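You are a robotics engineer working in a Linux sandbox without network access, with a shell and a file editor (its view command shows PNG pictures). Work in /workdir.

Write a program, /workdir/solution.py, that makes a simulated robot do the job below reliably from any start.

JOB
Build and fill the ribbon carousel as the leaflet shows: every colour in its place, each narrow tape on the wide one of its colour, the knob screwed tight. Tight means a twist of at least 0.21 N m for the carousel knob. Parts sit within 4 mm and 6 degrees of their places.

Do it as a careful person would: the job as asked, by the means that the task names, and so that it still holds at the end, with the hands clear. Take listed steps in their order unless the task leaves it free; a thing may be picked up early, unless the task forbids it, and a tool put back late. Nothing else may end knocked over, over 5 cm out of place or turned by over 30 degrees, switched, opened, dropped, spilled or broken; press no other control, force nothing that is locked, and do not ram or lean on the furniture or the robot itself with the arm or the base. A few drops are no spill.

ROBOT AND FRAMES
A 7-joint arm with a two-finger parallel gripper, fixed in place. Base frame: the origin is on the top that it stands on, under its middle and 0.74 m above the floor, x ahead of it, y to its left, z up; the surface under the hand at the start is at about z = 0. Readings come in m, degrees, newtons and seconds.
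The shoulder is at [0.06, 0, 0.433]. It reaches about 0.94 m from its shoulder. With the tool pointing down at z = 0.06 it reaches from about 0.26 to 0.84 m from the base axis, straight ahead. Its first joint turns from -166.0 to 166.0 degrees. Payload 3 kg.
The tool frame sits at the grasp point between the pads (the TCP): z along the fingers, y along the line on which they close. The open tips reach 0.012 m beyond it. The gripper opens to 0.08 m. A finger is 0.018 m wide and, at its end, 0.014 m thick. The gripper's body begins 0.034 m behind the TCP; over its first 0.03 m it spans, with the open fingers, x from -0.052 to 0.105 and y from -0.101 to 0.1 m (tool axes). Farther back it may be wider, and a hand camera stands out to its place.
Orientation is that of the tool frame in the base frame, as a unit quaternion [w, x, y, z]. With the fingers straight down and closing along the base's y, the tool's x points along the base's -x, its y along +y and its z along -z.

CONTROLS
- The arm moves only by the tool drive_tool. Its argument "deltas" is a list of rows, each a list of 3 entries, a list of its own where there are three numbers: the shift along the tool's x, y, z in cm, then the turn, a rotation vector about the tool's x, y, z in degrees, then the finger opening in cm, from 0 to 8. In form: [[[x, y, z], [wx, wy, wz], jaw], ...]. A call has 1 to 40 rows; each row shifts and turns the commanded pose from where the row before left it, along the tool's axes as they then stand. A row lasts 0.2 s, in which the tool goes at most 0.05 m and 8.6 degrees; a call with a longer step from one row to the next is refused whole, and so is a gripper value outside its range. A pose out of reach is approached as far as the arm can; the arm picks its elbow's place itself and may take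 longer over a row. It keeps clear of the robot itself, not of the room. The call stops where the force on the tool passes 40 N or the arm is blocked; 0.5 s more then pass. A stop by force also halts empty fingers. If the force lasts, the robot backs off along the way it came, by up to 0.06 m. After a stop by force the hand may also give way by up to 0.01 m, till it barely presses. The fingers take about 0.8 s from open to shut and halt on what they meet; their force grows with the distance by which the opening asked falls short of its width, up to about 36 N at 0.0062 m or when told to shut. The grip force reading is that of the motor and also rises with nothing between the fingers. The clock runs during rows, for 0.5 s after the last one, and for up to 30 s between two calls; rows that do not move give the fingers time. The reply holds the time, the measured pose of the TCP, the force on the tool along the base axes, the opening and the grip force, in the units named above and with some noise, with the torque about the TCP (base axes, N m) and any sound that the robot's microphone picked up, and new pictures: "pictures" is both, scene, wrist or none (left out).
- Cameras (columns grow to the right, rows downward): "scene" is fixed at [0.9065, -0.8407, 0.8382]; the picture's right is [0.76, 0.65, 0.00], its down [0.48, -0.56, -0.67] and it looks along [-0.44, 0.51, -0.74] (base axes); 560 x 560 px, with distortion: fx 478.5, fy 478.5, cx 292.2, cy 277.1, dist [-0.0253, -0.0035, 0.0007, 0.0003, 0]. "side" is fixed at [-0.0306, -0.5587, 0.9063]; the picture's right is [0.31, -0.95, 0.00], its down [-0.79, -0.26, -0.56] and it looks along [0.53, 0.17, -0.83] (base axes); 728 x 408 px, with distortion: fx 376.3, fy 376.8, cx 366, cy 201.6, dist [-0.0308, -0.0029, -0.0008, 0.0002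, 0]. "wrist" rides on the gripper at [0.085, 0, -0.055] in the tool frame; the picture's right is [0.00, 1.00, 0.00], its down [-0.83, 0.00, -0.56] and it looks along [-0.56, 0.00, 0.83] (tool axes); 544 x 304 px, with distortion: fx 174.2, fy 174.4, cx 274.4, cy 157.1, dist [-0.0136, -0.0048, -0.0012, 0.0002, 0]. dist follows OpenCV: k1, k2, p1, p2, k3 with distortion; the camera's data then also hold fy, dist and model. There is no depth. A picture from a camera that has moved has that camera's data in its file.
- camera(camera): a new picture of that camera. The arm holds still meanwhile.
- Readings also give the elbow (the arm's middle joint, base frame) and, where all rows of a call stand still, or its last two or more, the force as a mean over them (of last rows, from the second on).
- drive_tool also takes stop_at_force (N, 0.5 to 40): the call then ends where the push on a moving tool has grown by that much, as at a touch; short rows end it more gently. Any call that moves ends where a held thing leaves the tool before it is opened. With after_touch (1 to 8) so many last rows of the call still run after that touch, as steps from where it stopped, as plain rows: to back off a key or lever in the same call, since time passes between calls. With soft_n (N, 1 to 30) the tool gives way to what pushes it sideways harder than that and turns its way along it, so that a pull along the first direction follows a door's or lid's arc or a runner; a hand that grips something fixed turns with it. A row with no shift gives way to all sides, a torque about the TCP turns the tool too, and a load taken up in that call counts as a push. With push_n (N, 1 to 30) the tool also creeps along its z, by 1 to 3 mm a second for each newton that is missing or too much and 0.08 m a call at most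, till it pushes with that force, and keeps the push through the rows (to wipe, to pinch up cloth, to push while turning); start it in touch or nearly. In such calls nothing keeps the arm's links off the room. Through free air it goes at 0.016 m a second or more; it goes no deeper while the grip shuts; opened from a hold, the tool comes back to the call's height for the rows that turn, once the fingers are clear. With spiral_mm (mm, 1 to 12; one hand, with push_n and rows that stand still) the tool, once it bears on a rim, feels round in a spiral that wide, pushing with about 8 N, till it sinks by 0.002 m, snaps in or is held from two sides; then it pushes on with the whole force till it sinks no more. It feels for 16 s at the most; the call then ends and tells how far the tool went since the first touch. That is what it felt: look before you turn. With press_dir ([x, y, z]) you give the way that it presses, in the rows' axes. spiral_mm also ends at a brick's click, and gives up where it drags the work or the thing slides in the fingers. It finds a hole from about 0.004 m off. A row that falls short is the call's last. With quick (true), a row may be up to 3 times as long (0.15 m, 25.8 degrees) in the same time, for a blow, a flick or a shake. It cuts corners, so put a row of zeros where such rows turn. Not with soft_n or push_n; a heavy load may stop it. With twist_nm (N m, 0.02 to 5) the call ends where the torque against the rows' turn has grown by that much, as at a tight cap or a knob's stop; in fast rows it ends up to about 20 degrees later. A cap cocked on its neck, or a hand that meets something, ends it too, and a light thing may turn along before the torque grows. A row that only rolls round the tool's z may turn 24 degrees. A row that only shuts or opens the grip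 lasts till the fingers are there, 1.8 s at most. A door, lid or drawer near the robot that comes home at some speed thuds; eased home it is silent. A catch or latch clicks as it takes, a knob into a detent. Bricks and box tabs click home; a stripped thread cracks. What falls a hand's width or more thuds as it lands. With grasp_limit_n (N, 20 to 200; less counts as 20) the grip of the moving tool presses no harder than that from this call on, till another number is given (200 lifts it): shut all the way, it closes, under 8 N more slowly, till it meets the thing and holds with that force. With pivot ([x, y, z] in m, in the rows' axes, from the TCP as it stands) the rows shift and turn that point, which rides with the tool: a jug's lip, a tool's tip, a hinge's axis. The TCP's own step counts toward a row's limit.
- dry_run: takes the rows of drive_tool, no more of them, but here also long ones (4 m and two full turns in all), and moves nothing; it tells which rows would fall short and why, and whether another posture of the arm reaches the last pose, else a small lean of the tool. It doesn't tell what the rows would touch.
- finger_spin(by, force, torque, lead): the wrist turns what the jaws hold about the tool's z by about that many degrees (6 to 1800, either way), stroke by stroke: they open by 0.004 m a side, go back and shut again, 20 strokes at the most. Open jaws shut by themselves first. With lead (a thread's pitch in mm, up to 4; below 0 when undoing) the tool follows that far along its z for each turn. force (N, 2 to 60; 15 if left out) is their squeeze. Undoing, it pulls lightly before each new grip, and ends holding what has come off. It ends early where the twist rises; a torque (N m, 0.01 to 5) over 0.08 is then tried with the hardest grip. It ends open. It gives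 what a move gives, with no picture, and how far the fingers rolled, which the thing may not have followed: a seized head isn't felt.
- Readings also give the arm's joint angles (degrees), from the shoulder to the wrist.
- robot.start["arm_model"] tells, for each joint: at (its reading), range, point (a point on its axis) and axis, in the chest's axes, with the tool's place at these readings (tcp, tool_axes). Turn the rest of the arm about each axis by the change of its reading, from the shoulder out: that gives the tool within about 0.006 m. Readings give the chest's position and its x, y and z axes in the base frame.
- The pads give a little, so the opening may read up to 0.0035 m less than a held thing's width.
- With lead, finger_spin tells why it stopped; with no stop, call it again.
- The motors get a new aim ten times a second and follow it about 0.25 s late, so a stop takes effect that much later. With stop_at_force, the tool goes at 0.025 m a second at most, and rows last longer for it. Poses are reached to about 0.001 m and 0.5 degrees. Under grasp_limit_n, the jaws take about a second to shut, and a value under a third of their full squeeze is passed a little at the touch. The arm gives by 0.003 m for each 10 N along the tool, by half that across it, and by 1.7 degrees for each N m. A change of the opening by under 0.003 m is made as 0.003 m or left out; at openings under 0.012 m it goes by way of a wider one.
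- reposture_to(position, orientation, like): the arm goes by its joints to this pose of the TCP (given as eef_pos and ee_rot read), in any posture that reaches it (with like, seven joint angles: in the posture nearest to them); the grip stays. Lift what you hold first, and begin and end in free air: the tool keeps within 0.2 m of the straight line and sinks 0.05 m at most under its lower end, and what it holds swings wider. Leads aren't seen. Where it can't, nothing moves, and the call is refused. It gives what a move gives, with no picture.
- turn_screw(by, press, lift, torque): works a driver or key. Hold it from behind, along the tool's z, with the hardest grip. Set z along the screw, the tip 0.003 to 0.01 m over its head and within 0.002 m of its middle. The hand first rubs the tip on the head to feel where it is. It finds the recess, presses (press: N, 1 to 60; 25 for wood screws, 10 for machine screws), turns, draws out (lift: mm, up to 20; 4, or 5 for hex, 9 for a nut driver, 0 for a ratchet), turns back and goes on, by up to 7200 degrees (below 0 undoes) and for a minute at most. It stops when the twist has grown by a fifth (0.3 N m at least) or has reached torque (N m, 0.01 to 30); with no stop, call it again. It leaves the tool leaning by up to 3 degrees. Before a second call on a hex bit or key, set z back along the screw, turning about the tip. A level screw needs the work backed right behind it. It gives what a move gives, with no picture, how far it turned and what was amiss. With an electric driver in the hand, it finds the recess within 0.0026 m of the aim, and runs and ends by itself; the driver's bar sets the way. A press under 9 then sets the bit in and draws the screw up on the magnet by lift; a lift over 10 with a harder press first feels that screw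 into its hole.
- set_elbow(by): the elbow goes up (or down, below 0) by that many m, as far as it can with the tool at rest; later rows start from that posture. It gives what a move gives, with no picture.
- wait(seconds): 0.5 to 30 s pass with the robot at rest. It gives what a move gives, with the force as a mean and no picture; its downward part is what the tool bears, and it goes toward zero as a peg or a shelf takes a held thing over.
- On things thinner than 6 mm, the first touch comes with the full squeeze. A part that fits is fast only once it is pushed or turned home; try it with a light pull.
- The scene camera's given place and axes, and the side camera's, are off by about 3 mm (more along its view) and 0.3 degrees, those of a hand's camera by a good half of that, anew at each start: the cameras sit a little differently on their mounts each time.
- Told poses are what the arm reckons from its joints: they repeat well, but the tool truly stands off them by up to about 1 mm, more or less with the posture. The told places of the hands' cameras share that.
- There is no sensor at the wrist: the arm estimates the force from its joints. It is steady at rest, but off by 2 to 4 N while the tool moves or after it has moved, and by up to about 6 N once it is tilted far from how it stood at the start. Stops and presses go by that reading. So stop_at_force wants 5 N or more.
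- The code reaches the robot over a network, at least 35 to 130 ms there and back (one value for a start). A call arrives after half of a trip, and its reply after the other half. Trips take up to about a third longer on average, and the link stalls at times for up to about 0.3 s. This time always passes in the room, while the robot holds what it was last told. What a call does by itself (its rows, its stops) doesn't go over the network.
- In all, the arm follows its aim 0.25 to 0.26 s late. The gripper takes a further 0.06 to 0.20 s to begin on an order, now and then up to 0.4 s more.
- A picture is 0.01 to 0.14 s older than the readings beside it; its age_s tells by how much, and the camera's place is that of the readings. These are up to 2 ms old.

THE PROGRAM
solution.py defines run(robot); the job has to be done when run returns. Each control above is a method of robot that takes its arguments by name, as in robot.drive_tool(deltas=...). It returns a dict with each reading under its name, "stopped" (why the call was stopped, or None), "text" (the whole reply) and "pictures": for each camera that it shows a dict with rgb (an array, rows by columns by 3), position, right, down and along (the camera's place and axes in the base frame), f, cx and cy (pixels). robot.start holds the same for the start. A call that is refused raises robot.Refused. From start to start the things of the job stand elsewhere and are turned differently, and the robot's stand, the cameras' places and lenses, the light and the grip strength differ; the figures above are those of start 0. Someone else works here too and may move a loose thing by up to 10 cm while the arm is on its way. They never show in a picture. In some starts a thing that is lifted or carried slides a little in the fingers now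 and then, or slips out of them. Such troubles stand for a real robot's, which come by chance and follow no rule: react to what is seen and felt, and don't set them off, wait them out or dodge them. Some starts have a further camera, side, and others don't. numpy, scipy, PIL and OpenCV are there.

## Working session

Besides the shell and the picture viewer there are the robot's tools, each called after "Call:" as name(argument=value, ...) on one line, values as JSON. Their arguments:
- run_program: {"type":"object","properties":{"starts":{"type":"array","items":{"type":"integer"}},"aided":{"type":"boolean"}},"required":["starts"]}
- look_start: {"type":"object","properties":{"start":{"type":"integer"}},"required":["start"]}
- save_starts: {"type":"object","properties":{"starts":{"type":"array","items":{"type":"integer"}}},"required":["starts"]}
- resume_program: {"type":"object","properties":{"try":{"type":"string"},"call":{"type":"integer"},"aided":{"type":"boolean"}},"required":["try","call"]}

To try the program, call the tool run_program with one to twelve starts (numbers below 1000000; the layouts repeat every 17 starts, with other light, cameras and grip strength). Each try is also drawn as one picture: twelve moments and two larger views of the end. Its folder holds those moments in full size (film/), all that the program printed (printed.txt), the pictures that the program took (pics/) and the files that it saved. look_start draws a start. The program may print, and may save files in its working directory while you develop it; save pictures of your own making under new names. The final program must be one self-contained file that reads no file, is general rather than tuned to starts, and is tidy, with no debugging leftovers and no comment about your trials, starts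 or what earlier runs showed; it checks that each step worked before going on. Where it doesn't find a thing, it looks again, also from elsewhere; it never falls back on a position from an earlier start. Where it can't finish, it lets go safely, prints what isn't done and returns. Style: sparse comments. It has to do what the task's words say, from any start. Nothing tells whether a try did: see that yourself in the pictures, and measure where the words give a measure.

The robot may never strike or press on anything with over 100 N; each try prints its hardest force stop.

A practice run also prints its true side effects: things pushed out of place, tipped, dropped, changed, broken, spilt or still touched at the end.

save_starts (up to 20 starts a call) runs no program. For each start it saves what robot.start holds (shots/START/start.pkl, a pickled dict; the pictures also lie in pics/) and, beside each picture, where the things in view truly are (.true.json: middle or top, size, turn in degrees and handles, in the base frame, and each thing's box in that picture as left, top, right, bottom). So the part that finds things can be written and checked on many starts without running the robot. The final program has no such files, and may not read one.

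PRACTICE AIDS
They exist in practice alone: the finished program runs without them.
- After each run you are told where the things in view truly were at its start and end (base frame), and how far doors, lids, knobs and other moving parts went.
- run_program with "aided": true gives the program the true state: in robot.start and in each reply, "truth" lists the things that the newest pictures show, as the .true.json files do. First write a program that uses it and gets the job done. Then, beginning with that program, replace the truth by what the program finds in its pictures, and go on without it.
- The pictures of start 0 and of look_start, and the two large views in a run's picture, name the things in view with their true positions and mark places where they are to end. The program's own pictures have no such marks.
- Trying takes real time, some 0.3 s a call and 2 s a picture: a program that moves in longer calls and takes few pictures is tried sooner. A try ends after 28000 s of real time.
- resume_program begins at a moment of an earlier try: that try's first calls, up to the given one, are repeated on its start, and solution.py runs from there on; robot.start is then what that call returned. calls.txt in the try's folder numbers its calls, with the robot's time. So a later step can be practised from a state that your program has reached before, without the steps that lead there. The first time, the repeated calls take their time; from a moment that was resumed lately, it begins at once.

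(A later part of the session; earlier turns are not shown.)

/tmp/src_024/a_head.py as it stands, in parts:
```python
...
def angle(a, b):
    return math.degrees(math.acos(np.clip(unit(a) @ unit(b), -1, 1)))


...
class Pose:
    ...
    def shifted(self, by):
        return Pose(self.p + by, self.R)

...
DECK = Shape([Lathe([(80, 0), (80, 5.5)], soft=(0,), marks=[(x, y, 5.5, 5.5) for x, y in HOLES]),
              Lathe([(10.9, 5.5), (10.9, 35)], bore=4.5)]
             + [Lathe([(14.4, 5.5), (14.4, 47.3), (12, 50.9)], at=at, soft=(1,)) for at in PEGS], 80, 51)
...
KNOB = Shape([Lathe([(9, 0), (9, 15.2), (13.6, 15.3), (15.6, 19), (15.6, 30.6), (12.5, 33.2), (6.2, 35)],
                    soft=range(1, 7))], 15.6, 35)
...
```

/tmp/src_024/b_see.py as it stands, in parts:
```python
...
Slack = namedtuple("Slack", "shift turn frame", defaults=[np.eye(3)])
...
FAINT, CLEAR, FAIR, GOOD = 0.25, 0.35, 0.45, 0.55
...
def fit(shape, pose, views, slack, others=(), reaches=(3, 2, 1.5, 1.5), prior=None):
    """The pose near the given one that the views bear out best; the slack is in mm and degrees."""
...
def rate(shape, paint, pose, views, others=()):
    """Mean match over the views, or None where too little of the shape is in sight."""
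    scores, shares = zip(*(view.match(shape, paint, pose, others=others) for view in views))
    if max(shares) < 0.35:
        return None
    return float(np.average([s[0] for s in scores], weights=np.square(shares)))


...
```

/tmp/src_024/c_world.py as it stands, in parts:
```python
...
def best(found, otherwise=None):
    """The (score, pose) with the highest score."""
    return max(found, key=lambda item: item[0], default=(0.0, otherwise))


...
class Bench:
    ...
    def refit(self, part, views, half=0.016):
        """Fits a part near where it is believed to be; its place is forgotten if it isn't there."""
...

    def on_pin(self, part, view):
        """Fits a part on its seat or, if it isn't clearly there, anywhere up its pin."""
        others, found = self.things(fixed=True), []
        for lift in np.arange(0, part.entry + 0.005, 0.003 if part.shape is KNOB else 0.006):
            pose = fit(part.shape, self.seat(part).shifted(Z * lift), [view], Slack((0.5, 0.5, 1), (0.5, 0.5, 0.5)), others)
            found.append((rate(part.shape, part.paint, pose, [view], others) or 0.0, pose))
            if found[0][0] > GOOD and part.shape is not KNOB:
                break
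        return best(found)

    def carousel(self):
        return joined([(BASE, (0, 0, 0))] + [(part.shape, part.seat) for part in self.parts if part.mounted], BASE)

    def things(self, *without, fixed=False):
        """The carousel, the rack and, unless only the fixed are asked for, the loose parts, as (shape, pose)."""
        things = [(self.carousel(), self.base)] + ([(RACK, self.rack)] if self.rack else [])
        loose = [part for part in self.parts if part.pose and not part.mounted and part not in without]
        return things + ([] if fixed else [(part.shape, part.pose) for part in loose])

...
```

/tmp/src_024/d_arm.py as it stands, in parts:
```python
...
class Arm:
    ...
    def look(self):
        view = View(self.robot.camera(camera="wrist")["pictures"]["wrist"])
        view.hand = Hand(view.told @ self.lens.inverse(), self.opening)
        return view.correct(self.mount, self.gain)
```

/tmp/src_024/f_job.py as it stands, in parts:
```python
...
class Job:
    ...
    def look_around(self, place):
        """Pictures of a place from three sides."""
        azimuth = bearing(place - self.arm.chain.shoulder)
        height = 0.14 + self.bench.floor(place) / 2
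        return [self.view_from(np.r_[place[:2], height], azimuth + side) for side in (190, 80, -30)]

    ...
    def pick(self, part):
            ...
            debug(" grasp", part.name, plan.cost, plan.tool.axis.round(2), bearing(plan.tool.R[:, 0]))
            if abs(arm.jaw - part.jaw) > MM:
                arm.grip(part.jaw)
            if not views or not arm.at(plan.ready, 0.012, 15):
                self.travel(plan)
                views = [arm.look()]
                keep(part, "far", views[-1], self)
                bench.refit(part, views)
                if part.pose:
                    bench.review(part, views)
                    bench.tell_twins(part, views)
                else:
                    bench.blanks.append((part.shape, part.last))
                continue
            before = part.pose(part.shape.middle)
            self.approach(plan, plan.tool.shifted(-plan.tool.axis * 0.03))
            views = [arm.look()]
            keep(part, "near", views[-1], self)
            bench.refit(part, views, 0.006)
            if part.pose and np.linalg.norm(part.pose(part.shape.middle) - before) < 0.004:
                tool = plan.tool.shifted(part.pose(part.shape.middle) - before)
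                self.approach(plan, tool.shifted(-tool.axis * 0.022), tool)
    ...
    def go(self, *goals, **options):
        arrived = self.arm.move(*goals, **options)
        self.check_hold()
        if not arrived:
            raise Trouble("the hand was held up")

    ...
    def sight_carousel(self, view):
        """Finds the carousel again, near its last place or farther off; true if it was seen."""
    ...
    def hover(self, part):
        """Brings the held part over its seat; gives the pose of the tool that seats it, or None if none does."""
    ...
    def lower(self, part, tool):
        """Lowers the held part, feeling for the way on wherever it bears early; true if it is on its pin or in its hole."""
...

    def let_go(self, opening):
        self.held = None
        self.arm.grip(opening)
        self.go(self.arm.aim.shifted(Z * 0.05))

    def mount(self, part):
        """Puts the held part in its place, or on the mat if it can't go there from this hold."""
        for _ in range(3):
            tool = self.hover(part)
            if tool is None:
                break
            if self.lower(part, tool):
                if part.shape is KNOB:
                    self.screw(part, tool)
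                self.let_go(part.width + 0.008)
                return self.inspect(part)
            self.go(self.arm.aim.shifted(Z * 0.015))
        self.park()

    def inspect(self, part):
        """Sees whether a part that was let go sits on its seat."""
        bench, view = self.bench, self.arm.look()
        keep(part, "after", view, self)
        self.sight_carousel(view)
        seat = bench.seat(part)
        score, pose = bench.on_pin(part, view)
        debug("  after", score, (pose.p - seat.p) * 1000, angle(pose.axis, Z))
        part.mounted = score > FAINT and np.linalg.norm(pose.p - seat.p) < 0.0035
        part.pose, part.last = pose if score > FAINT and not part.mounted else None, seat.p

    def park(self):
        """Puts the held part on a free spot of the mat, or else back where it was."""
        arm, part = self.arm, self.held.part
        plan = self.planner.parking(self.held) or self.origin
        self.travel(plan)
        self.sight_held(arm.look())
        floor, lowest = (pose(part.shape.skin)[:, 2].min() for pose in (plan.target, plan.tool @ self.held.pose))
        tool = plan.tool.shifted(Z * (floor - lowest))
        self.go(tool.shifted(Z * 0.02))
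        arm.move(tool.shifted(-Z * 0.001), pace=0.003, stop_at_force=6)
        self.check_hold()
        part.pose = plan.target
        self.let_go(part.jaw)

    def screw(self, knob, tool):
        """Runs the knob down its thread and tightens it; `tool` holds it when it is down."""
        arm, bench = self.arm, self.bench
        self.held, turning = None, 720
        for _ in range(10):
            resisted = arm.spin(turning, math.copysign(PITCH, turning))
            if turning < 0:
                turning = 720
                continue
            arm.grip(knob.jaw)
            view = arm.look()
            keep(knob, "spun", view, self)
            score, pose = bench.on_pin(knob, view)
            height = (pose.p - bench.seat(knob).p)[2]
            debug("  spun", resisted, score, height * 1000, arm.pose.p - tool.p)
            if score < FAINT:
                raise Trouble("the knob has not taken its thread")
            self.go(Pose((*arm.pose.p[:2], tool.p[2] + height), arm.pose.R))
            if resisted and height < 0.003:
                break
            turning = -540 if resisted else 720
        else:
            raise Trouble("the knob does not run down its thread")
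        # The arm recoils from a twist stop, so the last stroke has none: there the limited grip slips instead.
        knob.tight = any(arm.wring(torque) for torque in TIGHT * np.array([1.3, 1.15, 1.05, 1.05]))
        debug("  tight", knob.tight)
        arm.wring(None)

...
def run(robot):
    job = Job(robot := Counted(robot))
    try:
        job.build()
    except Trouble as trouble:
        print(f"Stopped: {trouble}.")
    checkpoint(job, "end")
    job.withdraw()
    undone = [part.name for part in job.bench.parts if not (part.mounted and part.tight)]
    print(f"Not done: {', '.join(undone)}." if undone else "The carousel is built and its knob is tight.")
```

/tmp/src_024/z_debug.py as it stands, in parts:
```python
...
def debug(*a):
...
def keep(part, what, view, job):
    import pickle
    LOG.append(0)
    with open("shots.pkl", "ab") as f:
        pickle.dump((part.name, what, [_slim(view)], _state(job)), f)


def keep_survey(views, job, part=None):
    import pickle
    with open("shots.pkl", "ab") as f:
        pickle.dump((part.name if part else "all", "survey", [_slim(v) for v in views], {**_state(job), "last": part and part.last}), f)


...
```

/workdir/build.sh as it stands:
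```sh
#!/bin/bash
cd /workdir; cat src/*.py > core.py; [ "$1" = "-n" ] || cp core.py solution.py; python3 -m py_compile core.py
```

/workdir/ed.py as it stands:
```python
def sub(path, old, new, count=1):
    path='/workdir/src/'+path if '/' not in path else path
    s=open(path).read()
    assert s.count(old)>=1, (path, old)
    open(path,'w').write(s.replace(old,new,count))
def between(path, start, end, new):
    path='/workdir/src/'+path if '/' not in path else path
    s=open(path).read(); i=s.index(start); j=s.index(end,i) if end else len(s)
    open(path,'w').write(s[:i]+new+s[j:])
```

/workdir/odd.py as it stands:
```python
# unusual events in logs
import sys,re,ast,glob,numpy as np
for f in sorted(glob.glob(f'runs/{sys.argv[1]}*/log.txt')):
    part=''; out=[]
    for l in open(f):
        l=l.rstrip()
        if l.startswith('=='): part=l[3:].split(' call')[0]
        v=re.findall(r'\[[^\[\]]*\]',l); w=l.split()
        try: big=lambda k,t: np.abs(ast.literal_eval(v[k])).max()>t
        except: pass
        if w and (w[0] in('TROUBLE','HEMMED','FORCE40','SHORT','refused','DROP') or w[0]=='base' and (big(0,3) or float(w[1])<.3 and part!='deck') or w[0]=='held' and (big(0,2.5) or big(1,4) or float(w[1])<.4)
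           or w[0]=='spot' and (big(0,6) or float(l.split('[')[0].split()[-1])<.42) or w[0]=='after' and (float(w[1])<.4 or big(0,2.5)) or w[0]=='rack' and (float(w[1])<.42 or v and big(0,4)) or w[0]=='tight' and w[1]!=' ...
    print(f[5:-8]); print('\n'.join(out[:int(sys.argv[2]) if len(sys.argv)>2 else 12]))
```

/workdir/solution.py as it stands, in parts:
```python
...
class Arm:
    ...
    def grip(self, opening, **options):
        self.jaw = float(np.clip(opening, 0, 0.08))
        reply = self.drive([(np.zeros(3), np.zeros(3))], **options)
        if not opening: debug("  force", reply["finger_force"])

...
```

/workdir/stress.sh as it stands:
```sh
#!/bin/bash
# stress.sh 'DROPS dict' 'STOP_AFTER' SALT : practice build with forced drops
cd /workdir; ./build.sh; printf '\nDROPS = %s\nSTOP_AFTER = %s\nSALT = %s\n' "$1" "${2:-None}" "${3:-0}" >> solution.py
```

View /workdir/view/b.png

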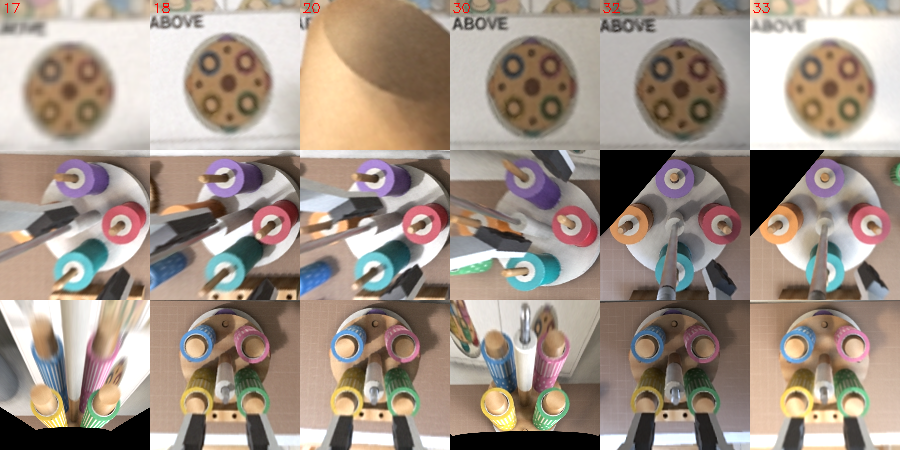

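```bash
cd /workdir && python3 - <<'E'
from ed import *
between('c_world.py','    def on_pin(self, part, view):','    def carousel(self):','''    def on_pin(self, part, views):
        """Fits a part on its seat or, if it isn't clearly there, anywhere up its pin."""
        others, found = self.things(fixed=True), []
        for lift in np.arange(0, part.entry + 0.005, 0.003 if part.shape is KNOB else 0.006):
            pose = fit(part.shape, self.seat(part).shifted(Z * lift), views, Slack((0.5, 0.5, 1), (0.5, 0.5, 0.5)), others)
            found.append((rate(part.shape, part.paint, pose, views, others) or 0.0, pose))
            if found[0][0] > GOOD and part.shape is not KNOB:
                break
        return best(found)

    def over_seat(self, part, place, within):
        return np.linalg.norm((place - self.seat(part).p)[:2]) < within

''')
between('f_job.py','    def inspect(self, part):','    def park(self):','''    def inspect(self, part):
        """Sees whether a part that was let go sits on its seat; in doubt, from several sides."""
        bench, view = self.bench, self.arm.look()
        keep(part, "after", view, self)
        if part.shape is not DECK:
            self.sight_carousel(view)
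        seat = bench.seat(part)
        score, pose = bench.on_pin(part, [view])
        debug("  after", score, (pose.p - seat.p) * 1000, angle(pose.axis, Z))
        if score < FAIR:
            views = self.look_around(seat.p)
            keep_survey(views, self, part)
            score, pose = bench.on_pin(part, views)
            debug("  after", score, (pose.p - seat.p) * 1000, angle(pose.axis, Z))
        part.mounted = score > CLEAR and np.linalg.norm(pose.p - seat.p) < 0.0035
        part.pose, part.last = pose if score > CLEAR and not part.mounted else None, seat.p

''')
sub('f_job.py','bench.on_pin(knob, view)','bench.on_pin(knob, [view])')
sub('f_job.py','''        if part.pose:
            self.bench.refit(part, [arm.look()])

    def make_room''','''        if part.pose:
            self.bench.refit(part, [arm.look()])
        elif part.last is not None and self.bench.over_seat(part, part.last, 0.03):
            self.inspect(part)

    def make_room''')
E
sed -n '/def pick/,/def sight_held/p' src/f_job.py | tail -28; sed -n '/def screw/,/def recover/p' src/f_job.py | head -8
```

```text
    def go(self, *goals, **options):
        arrived = self.arm.move(*goals, **options)
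        self.check_hold()
        if not arrived:
            raise Trouble("the hand was held up")

    def approach(self, plan, *goals):
        if not (self.arm.move(*goals, stop_at_force=8) or self.arm.at(goals[-1], 2.5 * MM)):
            self.planner.shunned.append(plan.ready)
            raise Trouble("the hand was held up")

    def close_on(self, part, tool):
        arm = self.arm
        self.held = in_hand(part, arm.pose)
        arm.grip(0)
        debug("  closed", arm.opening, part.width, self.held.pose.p * 1000)
        if abs(arm.opening - part.width + 0.001) > 0.004:
            self.held = None
            self.bench.blanks.append((part.shape, part.pose(part.shape.middle)))
            raise Trouble(f"the fingers did not close on the {part.name}")
        cloud = self.bench.cloud(part)
        pin = cloud[np.linalg.norm((cloud - part.pose.p)[:, :2], axis=1) < part.shape.radius + 0.004, 2]
        rise = 0.012 + max(pin.max(initial=0) - part.pose.p[2], 0)
        part.pose, part.racked = None, False
        self.go(tool.shifted(Z * rise), tool.shifted(Z * rise - tool.axis * max(STAND_OFF - rise, 0.002)))
        mishap(self, part)

    def sight_held(self, view):
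    def screw(self, knob, tool):
        """Runs the knob down its thread and tightens it; `tool` holds it when it is down."""
        arm, bench = self.arm, self.bench
        self.held, turning = None, 720
        for _ in range(10):
            resisted = arm.spin(turning, math.copysign(PITCH, turning))
            if turning < 0:
                turning = 720
```

```bash
cd /workdir && python3 - <<'E'
from ed import *
sub('f_job.py','''        cloud = self.bench.cloud(part)
        pin = cloud''','''        if part.shape is KNOB and self.bench.over_seat(part, part.pose.p, 0.003):
            return
        cloud = self.bench.cloud(part)
        pin = cloud''')
between('f_job.py','    def let_go(self, opening):','    def inspect(self, part):','''    def let_go(self, opening):
        self.held = None
        self.arm.grip(opening)
        self.go(self.arm.aim.shifted(Z * 0.05))

    def mount(self, part):
        """Puts the held part in its place, or on the mat if it can't go there from this hold."""
        if part.pose:
            # The knob was taken on its rod and may be on its thread, so it was not lifted.
            return self.finish(part, self.arm.aim.shifted(self.bench.seat(part).p - part.pose.p))
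        for _ in range(3):
            tool = self.hover(part)
            if tool is None:
                break
            if self.lower(part, tool):
                return self.finish(part, tool)
            self.go(self.arm.aim.shifted(Z * 0.015))
        self.park()

    def finish(self, part, tool):
        part.pose, part.last = None, self.bench.seat(part).p
        if part.shape is KNOB:
            self.screw(part, tool)
        self.let_go(part.width + 0.008)
        self.inspect(part)

''')
sub('f_job.py','part.mounted = score > CLEAR and np.linalg.norm(pose.p - seat.p) < 0.0035','part.mounted = score > CLEAR and np.linalg.norm(pose.p - seat.p) < 0.0035 and part.tight')
sub('f_job.py','if not (part.mounted and part.tight)]','if not part.mounted]')
E
./stress.sh '{"spool":0.4,"deck":0.5,"wide":0.4,"narrow":0.4,"sleeve":0.7,"knob":0.7}' None 1; tail -4 solution.py
```

```text
DROPS = {"spool":0.4,"deck":0.5,"wide":0.4,"narrow":0.4,"sleeve":0.7,"knob":0.7}
STOP_AFTER = None
SALT = 1
```

Call:
run_program(starts=[21,22,24,26], aided=true)

```text
start 21: the program ran to its end; ended at 1167 s after 661 calls; force stops 0; side effects: none; picture: runs/025_start21/film.png
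truly, at the start (base frame, m): spool dowel middle [0.428, -0.457, 0.038], turned 90.0 degrees; ribbon spool middle [0.194, -0.547, 0.022], turned -147.0 degrees; spool dowel middle [0.428, -0.412, 0.038], turned 90.0 degrees; ribbon spool middle [0.486, -0.373, 0.022], turned 117.0 degrees; spool dowel middle [0.428, -0.367, 0.038], turned 90.0 degrees; ribbon spool middle [0.481, -0.27, 0.022], turned -18.0 degrees; spool dowel middle [0.428, -0.322, 0.038], turned 90.0 degrees; ribbon spool middle [0.308, -0.54, 0.022], turned 90.0 degrees; carousel deck middle [0.253, -0.68, 0.035], turned 90.0 degrees; wide washi tape roll middle [0.353, -0.243, 0.022], turned 13.0 degrees; narrow washi tape roll middle [0.4, -0.597, 0.017], turned -14.0 degrees; wide washi tape roll middle [0.399, -0.692, 0.022], turned -53.0 degrees; narrow washi tape roll middle [0.187, -0.166, 0.017], turned -59.0 degrees; wide washi tape roll middle [0.262, -0.012, 0.022], turned 70.0 degrees; narrow washi tape roll middle [0.487, -0.16, 0.017], turned -28.0 degrees; wide washi tape roll middle [0.406, -0.128, 0.022], turned 147.0 degrees
truly, at the end (base frame, m): spool dowel middle [0.272, -0.328, 0.044], turned -102.0 degrees; ribbon spool middle [0.272, -0.328, 0.044], turned 114.0 degrees; spool dowel middle [0.211, -0.391, 0.044], turned 106.0 degrees; ribbon spool middle [0.211, -0.391, 0.044], turned 117.0 degrees; spool dowel middle [0.274, -0.452, 0.044], turned -164.0 degrees; ribbon spool middle [0.275, -0.452, 0.044], turned 161.0 degrees; spool dowel middle [0.335, -0.389, 0.044], turned -76.0 degrees; ribbon spool middle [0.335, -0.388, 0.044], turned 71.0 degrees; carousel deck middle [0.273, -0.39, 0.088], turned 93.0 degrees; wide washi tape roll middle [0.234, -0.354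, 0.081], turned 48.0 degrees; narrow washi tape roll middle [0.233, -0.354, 0.101], turned -171.0 degrees; wide washi tape roll middle [0.237, -0.43, 0.081], turned -14.0 degrees; narrow washi tape roll middle [0.238, -0.43, 0.101], turned -106.0 degrees; wide washi tape roll middle [0.313, -0.425, 0.082], turned 13.0 degrees; narrow washi tape roll middle [0.315, -0.426, 0.102], turned -117.0 degrees; wide washi tape roll middle [0.309, -0.349, 0.081], turned -70.0 degrees
deck: the deck left the fingers; trying again
wide green tape: the wide green tape left the fingers; trying again
wide blue tape: the wide blue tape left the fingers; trying again
wide blue tape: the wide blue tape does not keep still; trying again
wide blue tape: the wide blue tape does not keep still; trying again
wide blue tape: the wide blue tape does not keep still; trying again
wide blue tape: the wide blue tape does not keep still; trying again
wide pink tape: the wide pink tape left the fingers; trying again
narrow green tape: the narrow green tape left the fingers; trying again
sleeve: the sleeve left the fingers; trying again
The carousel is built and its knob is tight.

start 22: the program ran to its end; ended at 1417 s after 865 calls; force stops 0; side effects: none; picture: runs/025_start22/film.png
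truly, at the start (base frame, m): spool dowel middle [0.392, -0.478, 0.038], turned 0.0 degrees; ribbon spool middle [0.31, -0.249, 0.022], turned -111.0 degrees; spool dowel middle [0.437, -0.478, 0.038], turned 0.0 degrees; ribbon spool middle [0.809, -0.384, 0.022], turned 152.0 degrees; spool dowel middle [0.482, -0.478, 0.038], turned 0.0 degrees; ribbon spool middle [0.746, -0.492, 0.022], turned -156.0 degrees; spool dowel middle [0.527, -0.478, 0.038], turned 0.0 degrees; ribbon spool middle [0.308, -0.518, 0.022], turned -57.0 degrees; carousel deck middle [0.17, -0.303, 0.035], turned 0.0 degrees; wide washi tape roll middle [0.449, -0.552, 0.019], turned -115.0 degrees; narrow washi tape roll middle [0.303, -0.443, 0.017], turned -171.0 degrees; wide washi tape roll middle [0.21, -0.499, 0.022], turned 20.0 degrees; narrow washi tape roll middle [0.765, -0.218, 0.017], turned -111.0 degrees; wide washi tape roll middle [0.607, -0.516, 0.022], turned 104.0 degrees; narrow washi tape roll middle [0.63, -0.333, 0.017], turned 0.0 degrees; wide washi tape roll middle [0.319, -0.36, 0.022], turned -93.0 degrees
truly, at the end (base frame, m): spool dowel middle [0.522, -0.323, 0.044], turned -91.0 degrees; ribbon spool middle [0.523, -0.323, 0.044], turned 149.0 degrees; spool dowel middle [0.46, -0.262, 0.044], turned 3.0 degrees; ribbon spool middle [0.459, -0.262, 0.044], turned 63.0 degrees; spool dowel middle [0.398, -0.323, 0.044], turned 93.0 degrees; ribbon spool middle [0.397, -0.324, 0.044], turned 125.0 degrees; spool dowel middle [0.46, -0.385, 0.044], turned 140.0 degrees; ribbon spool middle [0.46, -0.386, 0.044], turned -29.0 degrees; carousel deck middle [0.46, -0.324, 0.089], turned 0.0 degrees; wide washi tape roll middle [0.499, -0.286, 0.082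], turned 57.0 degrees; narrow washi tape roll middle [0.498, -0.286, 0.102], turned 138.0 degrees; wide washi tape roll middle [0.422, -0.286, 0.082], turned -53.0 degrees; narrow washi tape roll middle [0.422, -0.286, 0.102], turned 109.0 degrees; wide washi tape roll middle [0.422, -0.362, 0.082], turned 63.0 degrees; narrow washi tape roll middle [0.422, -0.363, 0.102], turned -81.0 degrees; wide washi tape roll middle [0.498, -0.363, 0.082], turned -33.0 degrees
teal spool: the teal spool left the fingers; trying again
orange spool: the orange spool left the fingers; trying again
deck: the deck left the fingers; trying again
wide blue tape: the wide blue tape left the fingers; trying again
wide pink tape: the wide pink tape left the fingers; trying again
narrow green tape: the narrow green tape is not to be seen; trying again
narrow green tape: the narrow green tape is not to be seen; trying again
narrow green tape: the narrow green tape is not to be seen; trying again
narrow green tape: the narrow green tape is not to be seen; trying again
narrow green tape: the narrow green tape is not to be seen; trying again
narrow green tape: the narrow green tape is not to be seen; trying again
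narrow yellow tape: the narrow yellow tape left the fingers; trying again
narrow blue tape: the narrow blue tape left the fingers; trying again
narrow green tape: the narrow green tape is not to be seen; trying again
narrow green tape: the narrow green tape is not to be seen; trying again
narrow green tape: the narrow green tape is not to be seen; trying again
narrow green tape: the narrow green tape is not to be seen; trying again
narrow green tape: the narrow green tape is not to be seen; trying again
narrow green tape: the narrow green tape is not to be seen; trying again
Stopped: a step of the leaflet could not be finished.
Not done: narrow green tape, sleeve, knob.

start 24: the program ran to its end; ended at 1537 s after 871 calls; force stops 0; side effects: none; picture: runs/025_start24/film.png
truly, at the start (base frame, m): spool dowel middle [0.545, -0.06, 0.038], turned 45.0 degrees; ribbon spool middle [0.421, -0.139, 0.022], turned 45.0 degrees; spool dowel middle [0.577, -0.029, 0.038], turned 45.0 degrees; ribbon spool middle [0.642, -0.045, 0.022], turned 125.0 degrees; spool dowel middle [0.608, 0.003, 0.038], turned 45.0 degrees; ribbon spool middle [0.576, 0.213, 0.022], turned 154.0 degrees; spool dowel middle [0.64, 0.035, 0.038], turned 45.0 degrees; ribbon spool middle [0.494, -0.189, 0.022], turned 80.0 degrees; carousel deck middle [0.264, -0.094, 0.035], turned 45.0 degrees; wide washi tape roll middle [0.764, 0.238, 0.022], turned 48.0 degrees; narrow washi tape roll middle [0.584, -0.109, 0.017], turned -164.0 degrees; wide washi tape roll middle [0.385, -0.031, 0.022], turned 68.0 degrees; narrow washi tape roll middle [0.653, 0.414, 0.017], turned 113.0 degrees; wide washi tape roll middle [0.848, 0.208, 0.022], turned -47.0 degrees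; narrow washi tape roll middle [0.768, 0.086, 0.017], turned -123.0 degrees; wide washi tape roll middle [0.676, 0.183, 0.022], turned -17.0 degrees
truly, at the end (base frame, m): spool dowel middle [0.527, 0.141, 0.044], turned 133.0 degrees; ribbon spool middle [0.527, 0.142, 0.044], turned -70.0 degrees; spool dowel middle [0.439, 0.141, 0.044], turned -126.0 degrees; ribbon spool middle [0.438, 0.14, 0.044], turned -70.0 degrees; spool dowel middle [0.439, 0.053, 0.044], turned 130.0 degrees; ribbon spool middle [0.44, 0.053, 0.044], turned 49.0 degrees; spool dowel middle [0.527, 0.053, 0.044], turned 170.0 degrees; ribbon spool middle [0.527, 0.053, 0.044], turned 95.0 degrees; carousel deck middle [0.483, 0.097, 0.089], turned 46.0 degrees; wide washi tape roll middle [0.483, 0.151, 0.082], turned 56.0 degrees; narrow washi tape roll middle [0.482, 0.152, 0.102], turned -157.0 degrees; wide washi tape roll middle [0.43, 0.097, 0.082], turned 74.0 degrees; narrow washi tape roll middle [0.43, 0.097, 0.102], turned 119.0 degrees; wide washi tape roll middle [0.484, 0.044, 0.082], turned 68.0 degrees; narrow washi tape roll middle [0.485, 0.043, 0.102], turned 142.0 degrees; wide washi tape roll middle [0.538, 0.098, 0.082], turned -81.0 degrees
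orange spool: the orange spool left the fingers; trying again
purple spool: the purple spool left the fingers; trying again
deck: the deck left the fingers; trying again
wide green tape: the wide green tape left the fingers; trying again
wide blue tape: the wide blue tape left the fingers; trying again
wide blue tape: the hand was held up; trying again
sleeve: the sleeve left the fingers; trying again
knob: the knob is not to be seen; trying again
knob: the knob is not to be seen; trying again
knob: the knob is not to be seen; trying again
knob: the knob is not to be seen; trying again
knob: the knob is not to be seen; trying again
knob: the knob is not to be seen; trying again
knob: the knob is not to be seen; trying again
knob: the knob is not to be seen; trying again
knob: the knob is not to be seen; trying again
knob: the knob is not to be seen; trying again
knob: the knob is not to be seen; trying again
knob: the knob is not to be seen; trying again
Stopped: a step of the leaflet could not be finished.
Not done: knob.

start 26: the program ran to its end; ended at 972 s after 471 calls; force stops 0; side effects: none; picture: runs/025_start26/film.png
truly, at the start (base frame, m): spool dowel middle [0.545, -0.06, 0.038], turned 45.0 degrees; ribbon spool middle [0.609, -0.076, 0.022], turned -76.0 degrees; spool dowel middle [0.577, -0.029, 0.038], turned 45.0 degrees; ribbon spool middle [0.614, 0.178, 0.022], turned 45.0 degrees; spool dowel middle [0.608, 0.003, 0.038], turned 45.0 degrees; ribbon spool middle [0.55, 0.242, 0.022], turned 45.0 degrees; spool dowel middle [0.64, 0.035, 0.038], turned 45.0 degrees; ribbon spool middle [0.496, -0.075, 0.022], turned 46.0 degrees; carousel deck middle [0.264, -0.094, 0.035], turned 45.0 degrees; wide washi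 tape roll middle [0.687, 0.359, 0.022], turned 86.0 degrees; narrow washi tape roll middle [0.39, -0.252, 0.017], turned -154.0 degrees; wide washi tape roll middle [0.392, -0.004, 0.022], turned 168.0 degrees; narrow washi tape roll middle [0.744, 0.075, 0.017], turned -117.0 degrees; wide washi tape roll middle [0.575, 0.367, 0.018], turned 12.0 degrees; narrow washi tape roll middle [0.791, 0.34, 0.014], turned -148.0 degrees; wide washi tape roll middle [0.828, 0.261, 0.022], turned 80.0 degrees
truly, at the end (base frame, m): spool dowel middle [0.526, 0.141, 0.044], turned 60.0 degrees; ribbon spool middle [0.526, 0.141, 0.044], turned -20.0 degrees; spool dowel middle [0.438, 0.142, 0.044], turned -57.0 degrees; ribbon spool middle [0.438, 0.142, 0.044], turned -51.0 degrees; spool dowel middle [0.437, 0.054, 0.044], turned 60.0 degrees; ribbon spool middle [0.437, 0.054, 0.044], turned 10.0 degrees; spool dowel middle [0.525, 0.054, 0.044], turned 149.0 degrees; ribbon spool middle [0.524, 0.053, 0.044], turned 90.0 degrees; carousel deck middle [0.482, 0.098, 0.088], turned 43.0 degrees; wide washi tape roll middle [0.484, 0.152, 0.081], turned -92.0 degrees; narrow washi tape roll middle [0.483, 0.152, 0.101], turned 148.0 degrees; wide washi tape roll middle [0.428, 0.1, 0.081], turned 131.0 degrees; narrow washi tape roll middle [0.428, 0.1, 0.101], turned 155.0 degrees; wide washi tape roll middle [0.479, 0.045, 0.081], turned -17.0 degrees; narrow washi tape roll middle [0.479, 0.044, 0.101], turned -73.0 degrees; wide washi tape roll middle [0.536, 0.095, 0.082], turned 41.0 degrees
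red spool: the red spool left the fingers; trying again
deck: the deck left the fingers; trying again
wide green tape: the wide green tape left the fingers; trying again
wide yellow tape: the wide yellow tape left the fingers; trying again
narrow green tape: the narrow green tape left the fingers; trying again
sleeve: the sleeve left the fingers; trying again
The carousel is built and its knob is tight.
```

```bash
cd /workdir && ls && python3 odd.py 025 | head -120
```

```text
__pycache__
build.sh
colours.py
core.py
dev.py
ed.py
kin.py
leaf.py
log.txt
mark.py
meas.py
meas2.py
odd.py
pics
resume.pkl
runs
shots
solution.py
src
start0
stress.sh
t1.py
t10.py
t11.py
t12.py
t13.py
t2.py
t3.py
t4.py
t5.py
t6.py
t7.py
t8.py
t9.py
tab.py
util.py
view
vis.py
025_start21
   deck: DROP deck 0.025 0 [0.2544, -0.662, 0.1365]
   deck: TROUBLE the deck left the fingers [0.255, -0.6551, 0.1394] 0.0
   wide green tape: DROP wide green tape 0.013 25 [0.402, -0.1353, 0.1277]
   wide green tape: TROUBLE the wide green tape left the fingers [0.4011, -0.1391, 0.1309] 0.0
   wide blue tape: DROP wide blue tape 0.101 0 [0.3725, -0.6268, 0.1601]
   wide blue tape: TROUBLE the wide blue tape left the fingers [0.3607, -0.5982, 0.1632] 0.0
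   wide blue tape: spot wide blue tape 0.429 [-8.22, -6.47, 21.4] [0.3589, -0.6266, 0.0312] 92.939
   wide blue tape: spot wide blue tape 0.456 [10.08, 7.91, -22.18] [0.3689, -0.6187, 0.009] 0.021
   wide blue tape: spot wide blue tape 0.391 [-12.75, -6.67, 22.65] [0.3562, -0.6254, 0.0316] 92.114
   wide blue tape: spot wide blue tape 0.528 [12.0, 6.5, -22.58] [0.3682, -0.6189, 0.009] 0.014
   wide blue tape: spot wide blue tape 0.452 [-11.58, -7.19, 23.74] [0.3566, -0.6261, 0.0328] 93.874
   wide blue tape: spot wide blue tape 0.459 [11.98, 7.34, -23.75] [0.3686, -0.6188, 0.009] 0.015
025_start22
   teal spool: DROP teal spool 0.0 25 [0.3065, -0.5191, 0.1197]
   teal spool: TROUBLE the teal spool left the fingers [0.3065, -0.5191, 0.1226] 0.0
   orange spool: DROP orange spool 0.058 0 [0.688, -0.4491, 0.1529]
   orange spool: TROUBLE the orange spool left the fingers [0.6723, -0.4412, 0.1561] 0.0
   deck: DROP deck 0.0 0 [0.1692, -0.3043, 0.1112]
   deck: TROUBLE the deck left the fingers [0.1694, -0.3041, 0.1143] 0.0
   wide blue tape: DROP wide blue tape 0.149 25 [0.2939, -0.4399, 0.1744]
   wide blue tape: TROUBLE the wide blue tape left the fingers [0.3309, -0.4148, 0.1768] 0.0
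   wide pink tape: DROP wide pink tape 0.019 25 [0.4497, -0.5616, 0.1276]
   wide pink tape: TROUBLE the wide pink tape left the fingers [0.4503, -0.5561, 0.1306] 0.0
   narrow green tape: spot narrow green tape 0.321 [1.11, -0.74, -0.03] [0.8526, -0.2672, 0.0081] 0.042
   narrow green tape: spot narrow green tape 0.336 [0.27, -0.09, -0.1] [0.8458, -0.2669, 0.0065] 19.22
025_start24
   orange spool: DROP orange spool 0.0 0 [0.5763, 0.2128, 0.1044]
   orange spool: TROUBLE the orange spool left the fingers [0.5763, 0.2129, 0.1073] 0.0
   purple spool: DROP purple spool 0.104 25 [0.5879, 0.0041, 0.1792]
   purple spool: TROUBLE the purple spool left the fingers [0.5652, 0.0243, 0.1823] 0.0
   purple spool: spot purple spool 0.346 [5.81, -8.92, 24.64] [0.5792, 0.0181, 0.0351] 89.408
   purple spool: held 0.106 [-0.25, 0.23, -0.29] [0.01, -0.16, -0.0]
   deck: DROP deck 0.0 0 [0.2724, -0.1008, 0.11]
   deck: TROUBLE the deck left the fingers [0.2724, -0.1007, 0.1131] 0.0
   wide green tape: DROP wide green tape 0.099 25 [0.613, 0.1548, 0.1747]
   wide green tape: TROUBLE the wide green tape left the fingers [0.5861, 0.1424, 0.1771] 0.0
   wide blue tape: DROP wide blue tape 0.059 0 [0.41, 0.002, 0.1592]
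   wide blue tape: TROUBLE the wide blue tape left the fingers [0.4209, 0.0168, 0.1622] 0.0
025_start26
   red spool: DROP red spool 0.026 25 [0.5977, -0.0602, 0.1456]
   red spool: TROUBLE the red spool left the fingers [0.5929, -0.054, 0.1483] 0.0
   deck: DROP deck 0.038 0 [0.291, -0.0829, 0.1483]
   deck: TROUBLE the deck left the fingers [0.2993, -0.0754, 0.1508] 0.0
   wide green tape: DROP wide green tape 0.129 0 [0.7268, 0.216, 0.1591]
   wide green tape: TROUBLE the wide green tape left the fingers [0.6925, 0.1991, 0.1621] 0.0
   wide green tape: spot wide green tape 0.524 [-8.17, -2.89, 0.54] [0.7302, 0.2201, 0.0099] 0.037
   wide green tape: held 0.279 [0.95, 0.14, 0.33] [-0.0, -0.26, -0.0]
   wide yellow tape: DROP wide yellow tape 0.094 0 [0.5665, 0.2968, 0.1568]
   wide yellow tape: TROUBLE the wide yellow tape left the fingers [0.5557, 0.2708, 0.1598] 0.0
   narrow green tape: DROP narrow green tape 0.094 25 [0.6361, 0.1708, 0.1724]
   narrow green tape: TROUBLE the narrow green tape left the fingers [0.6109, 0.1591, 0.1749] 0.0
```

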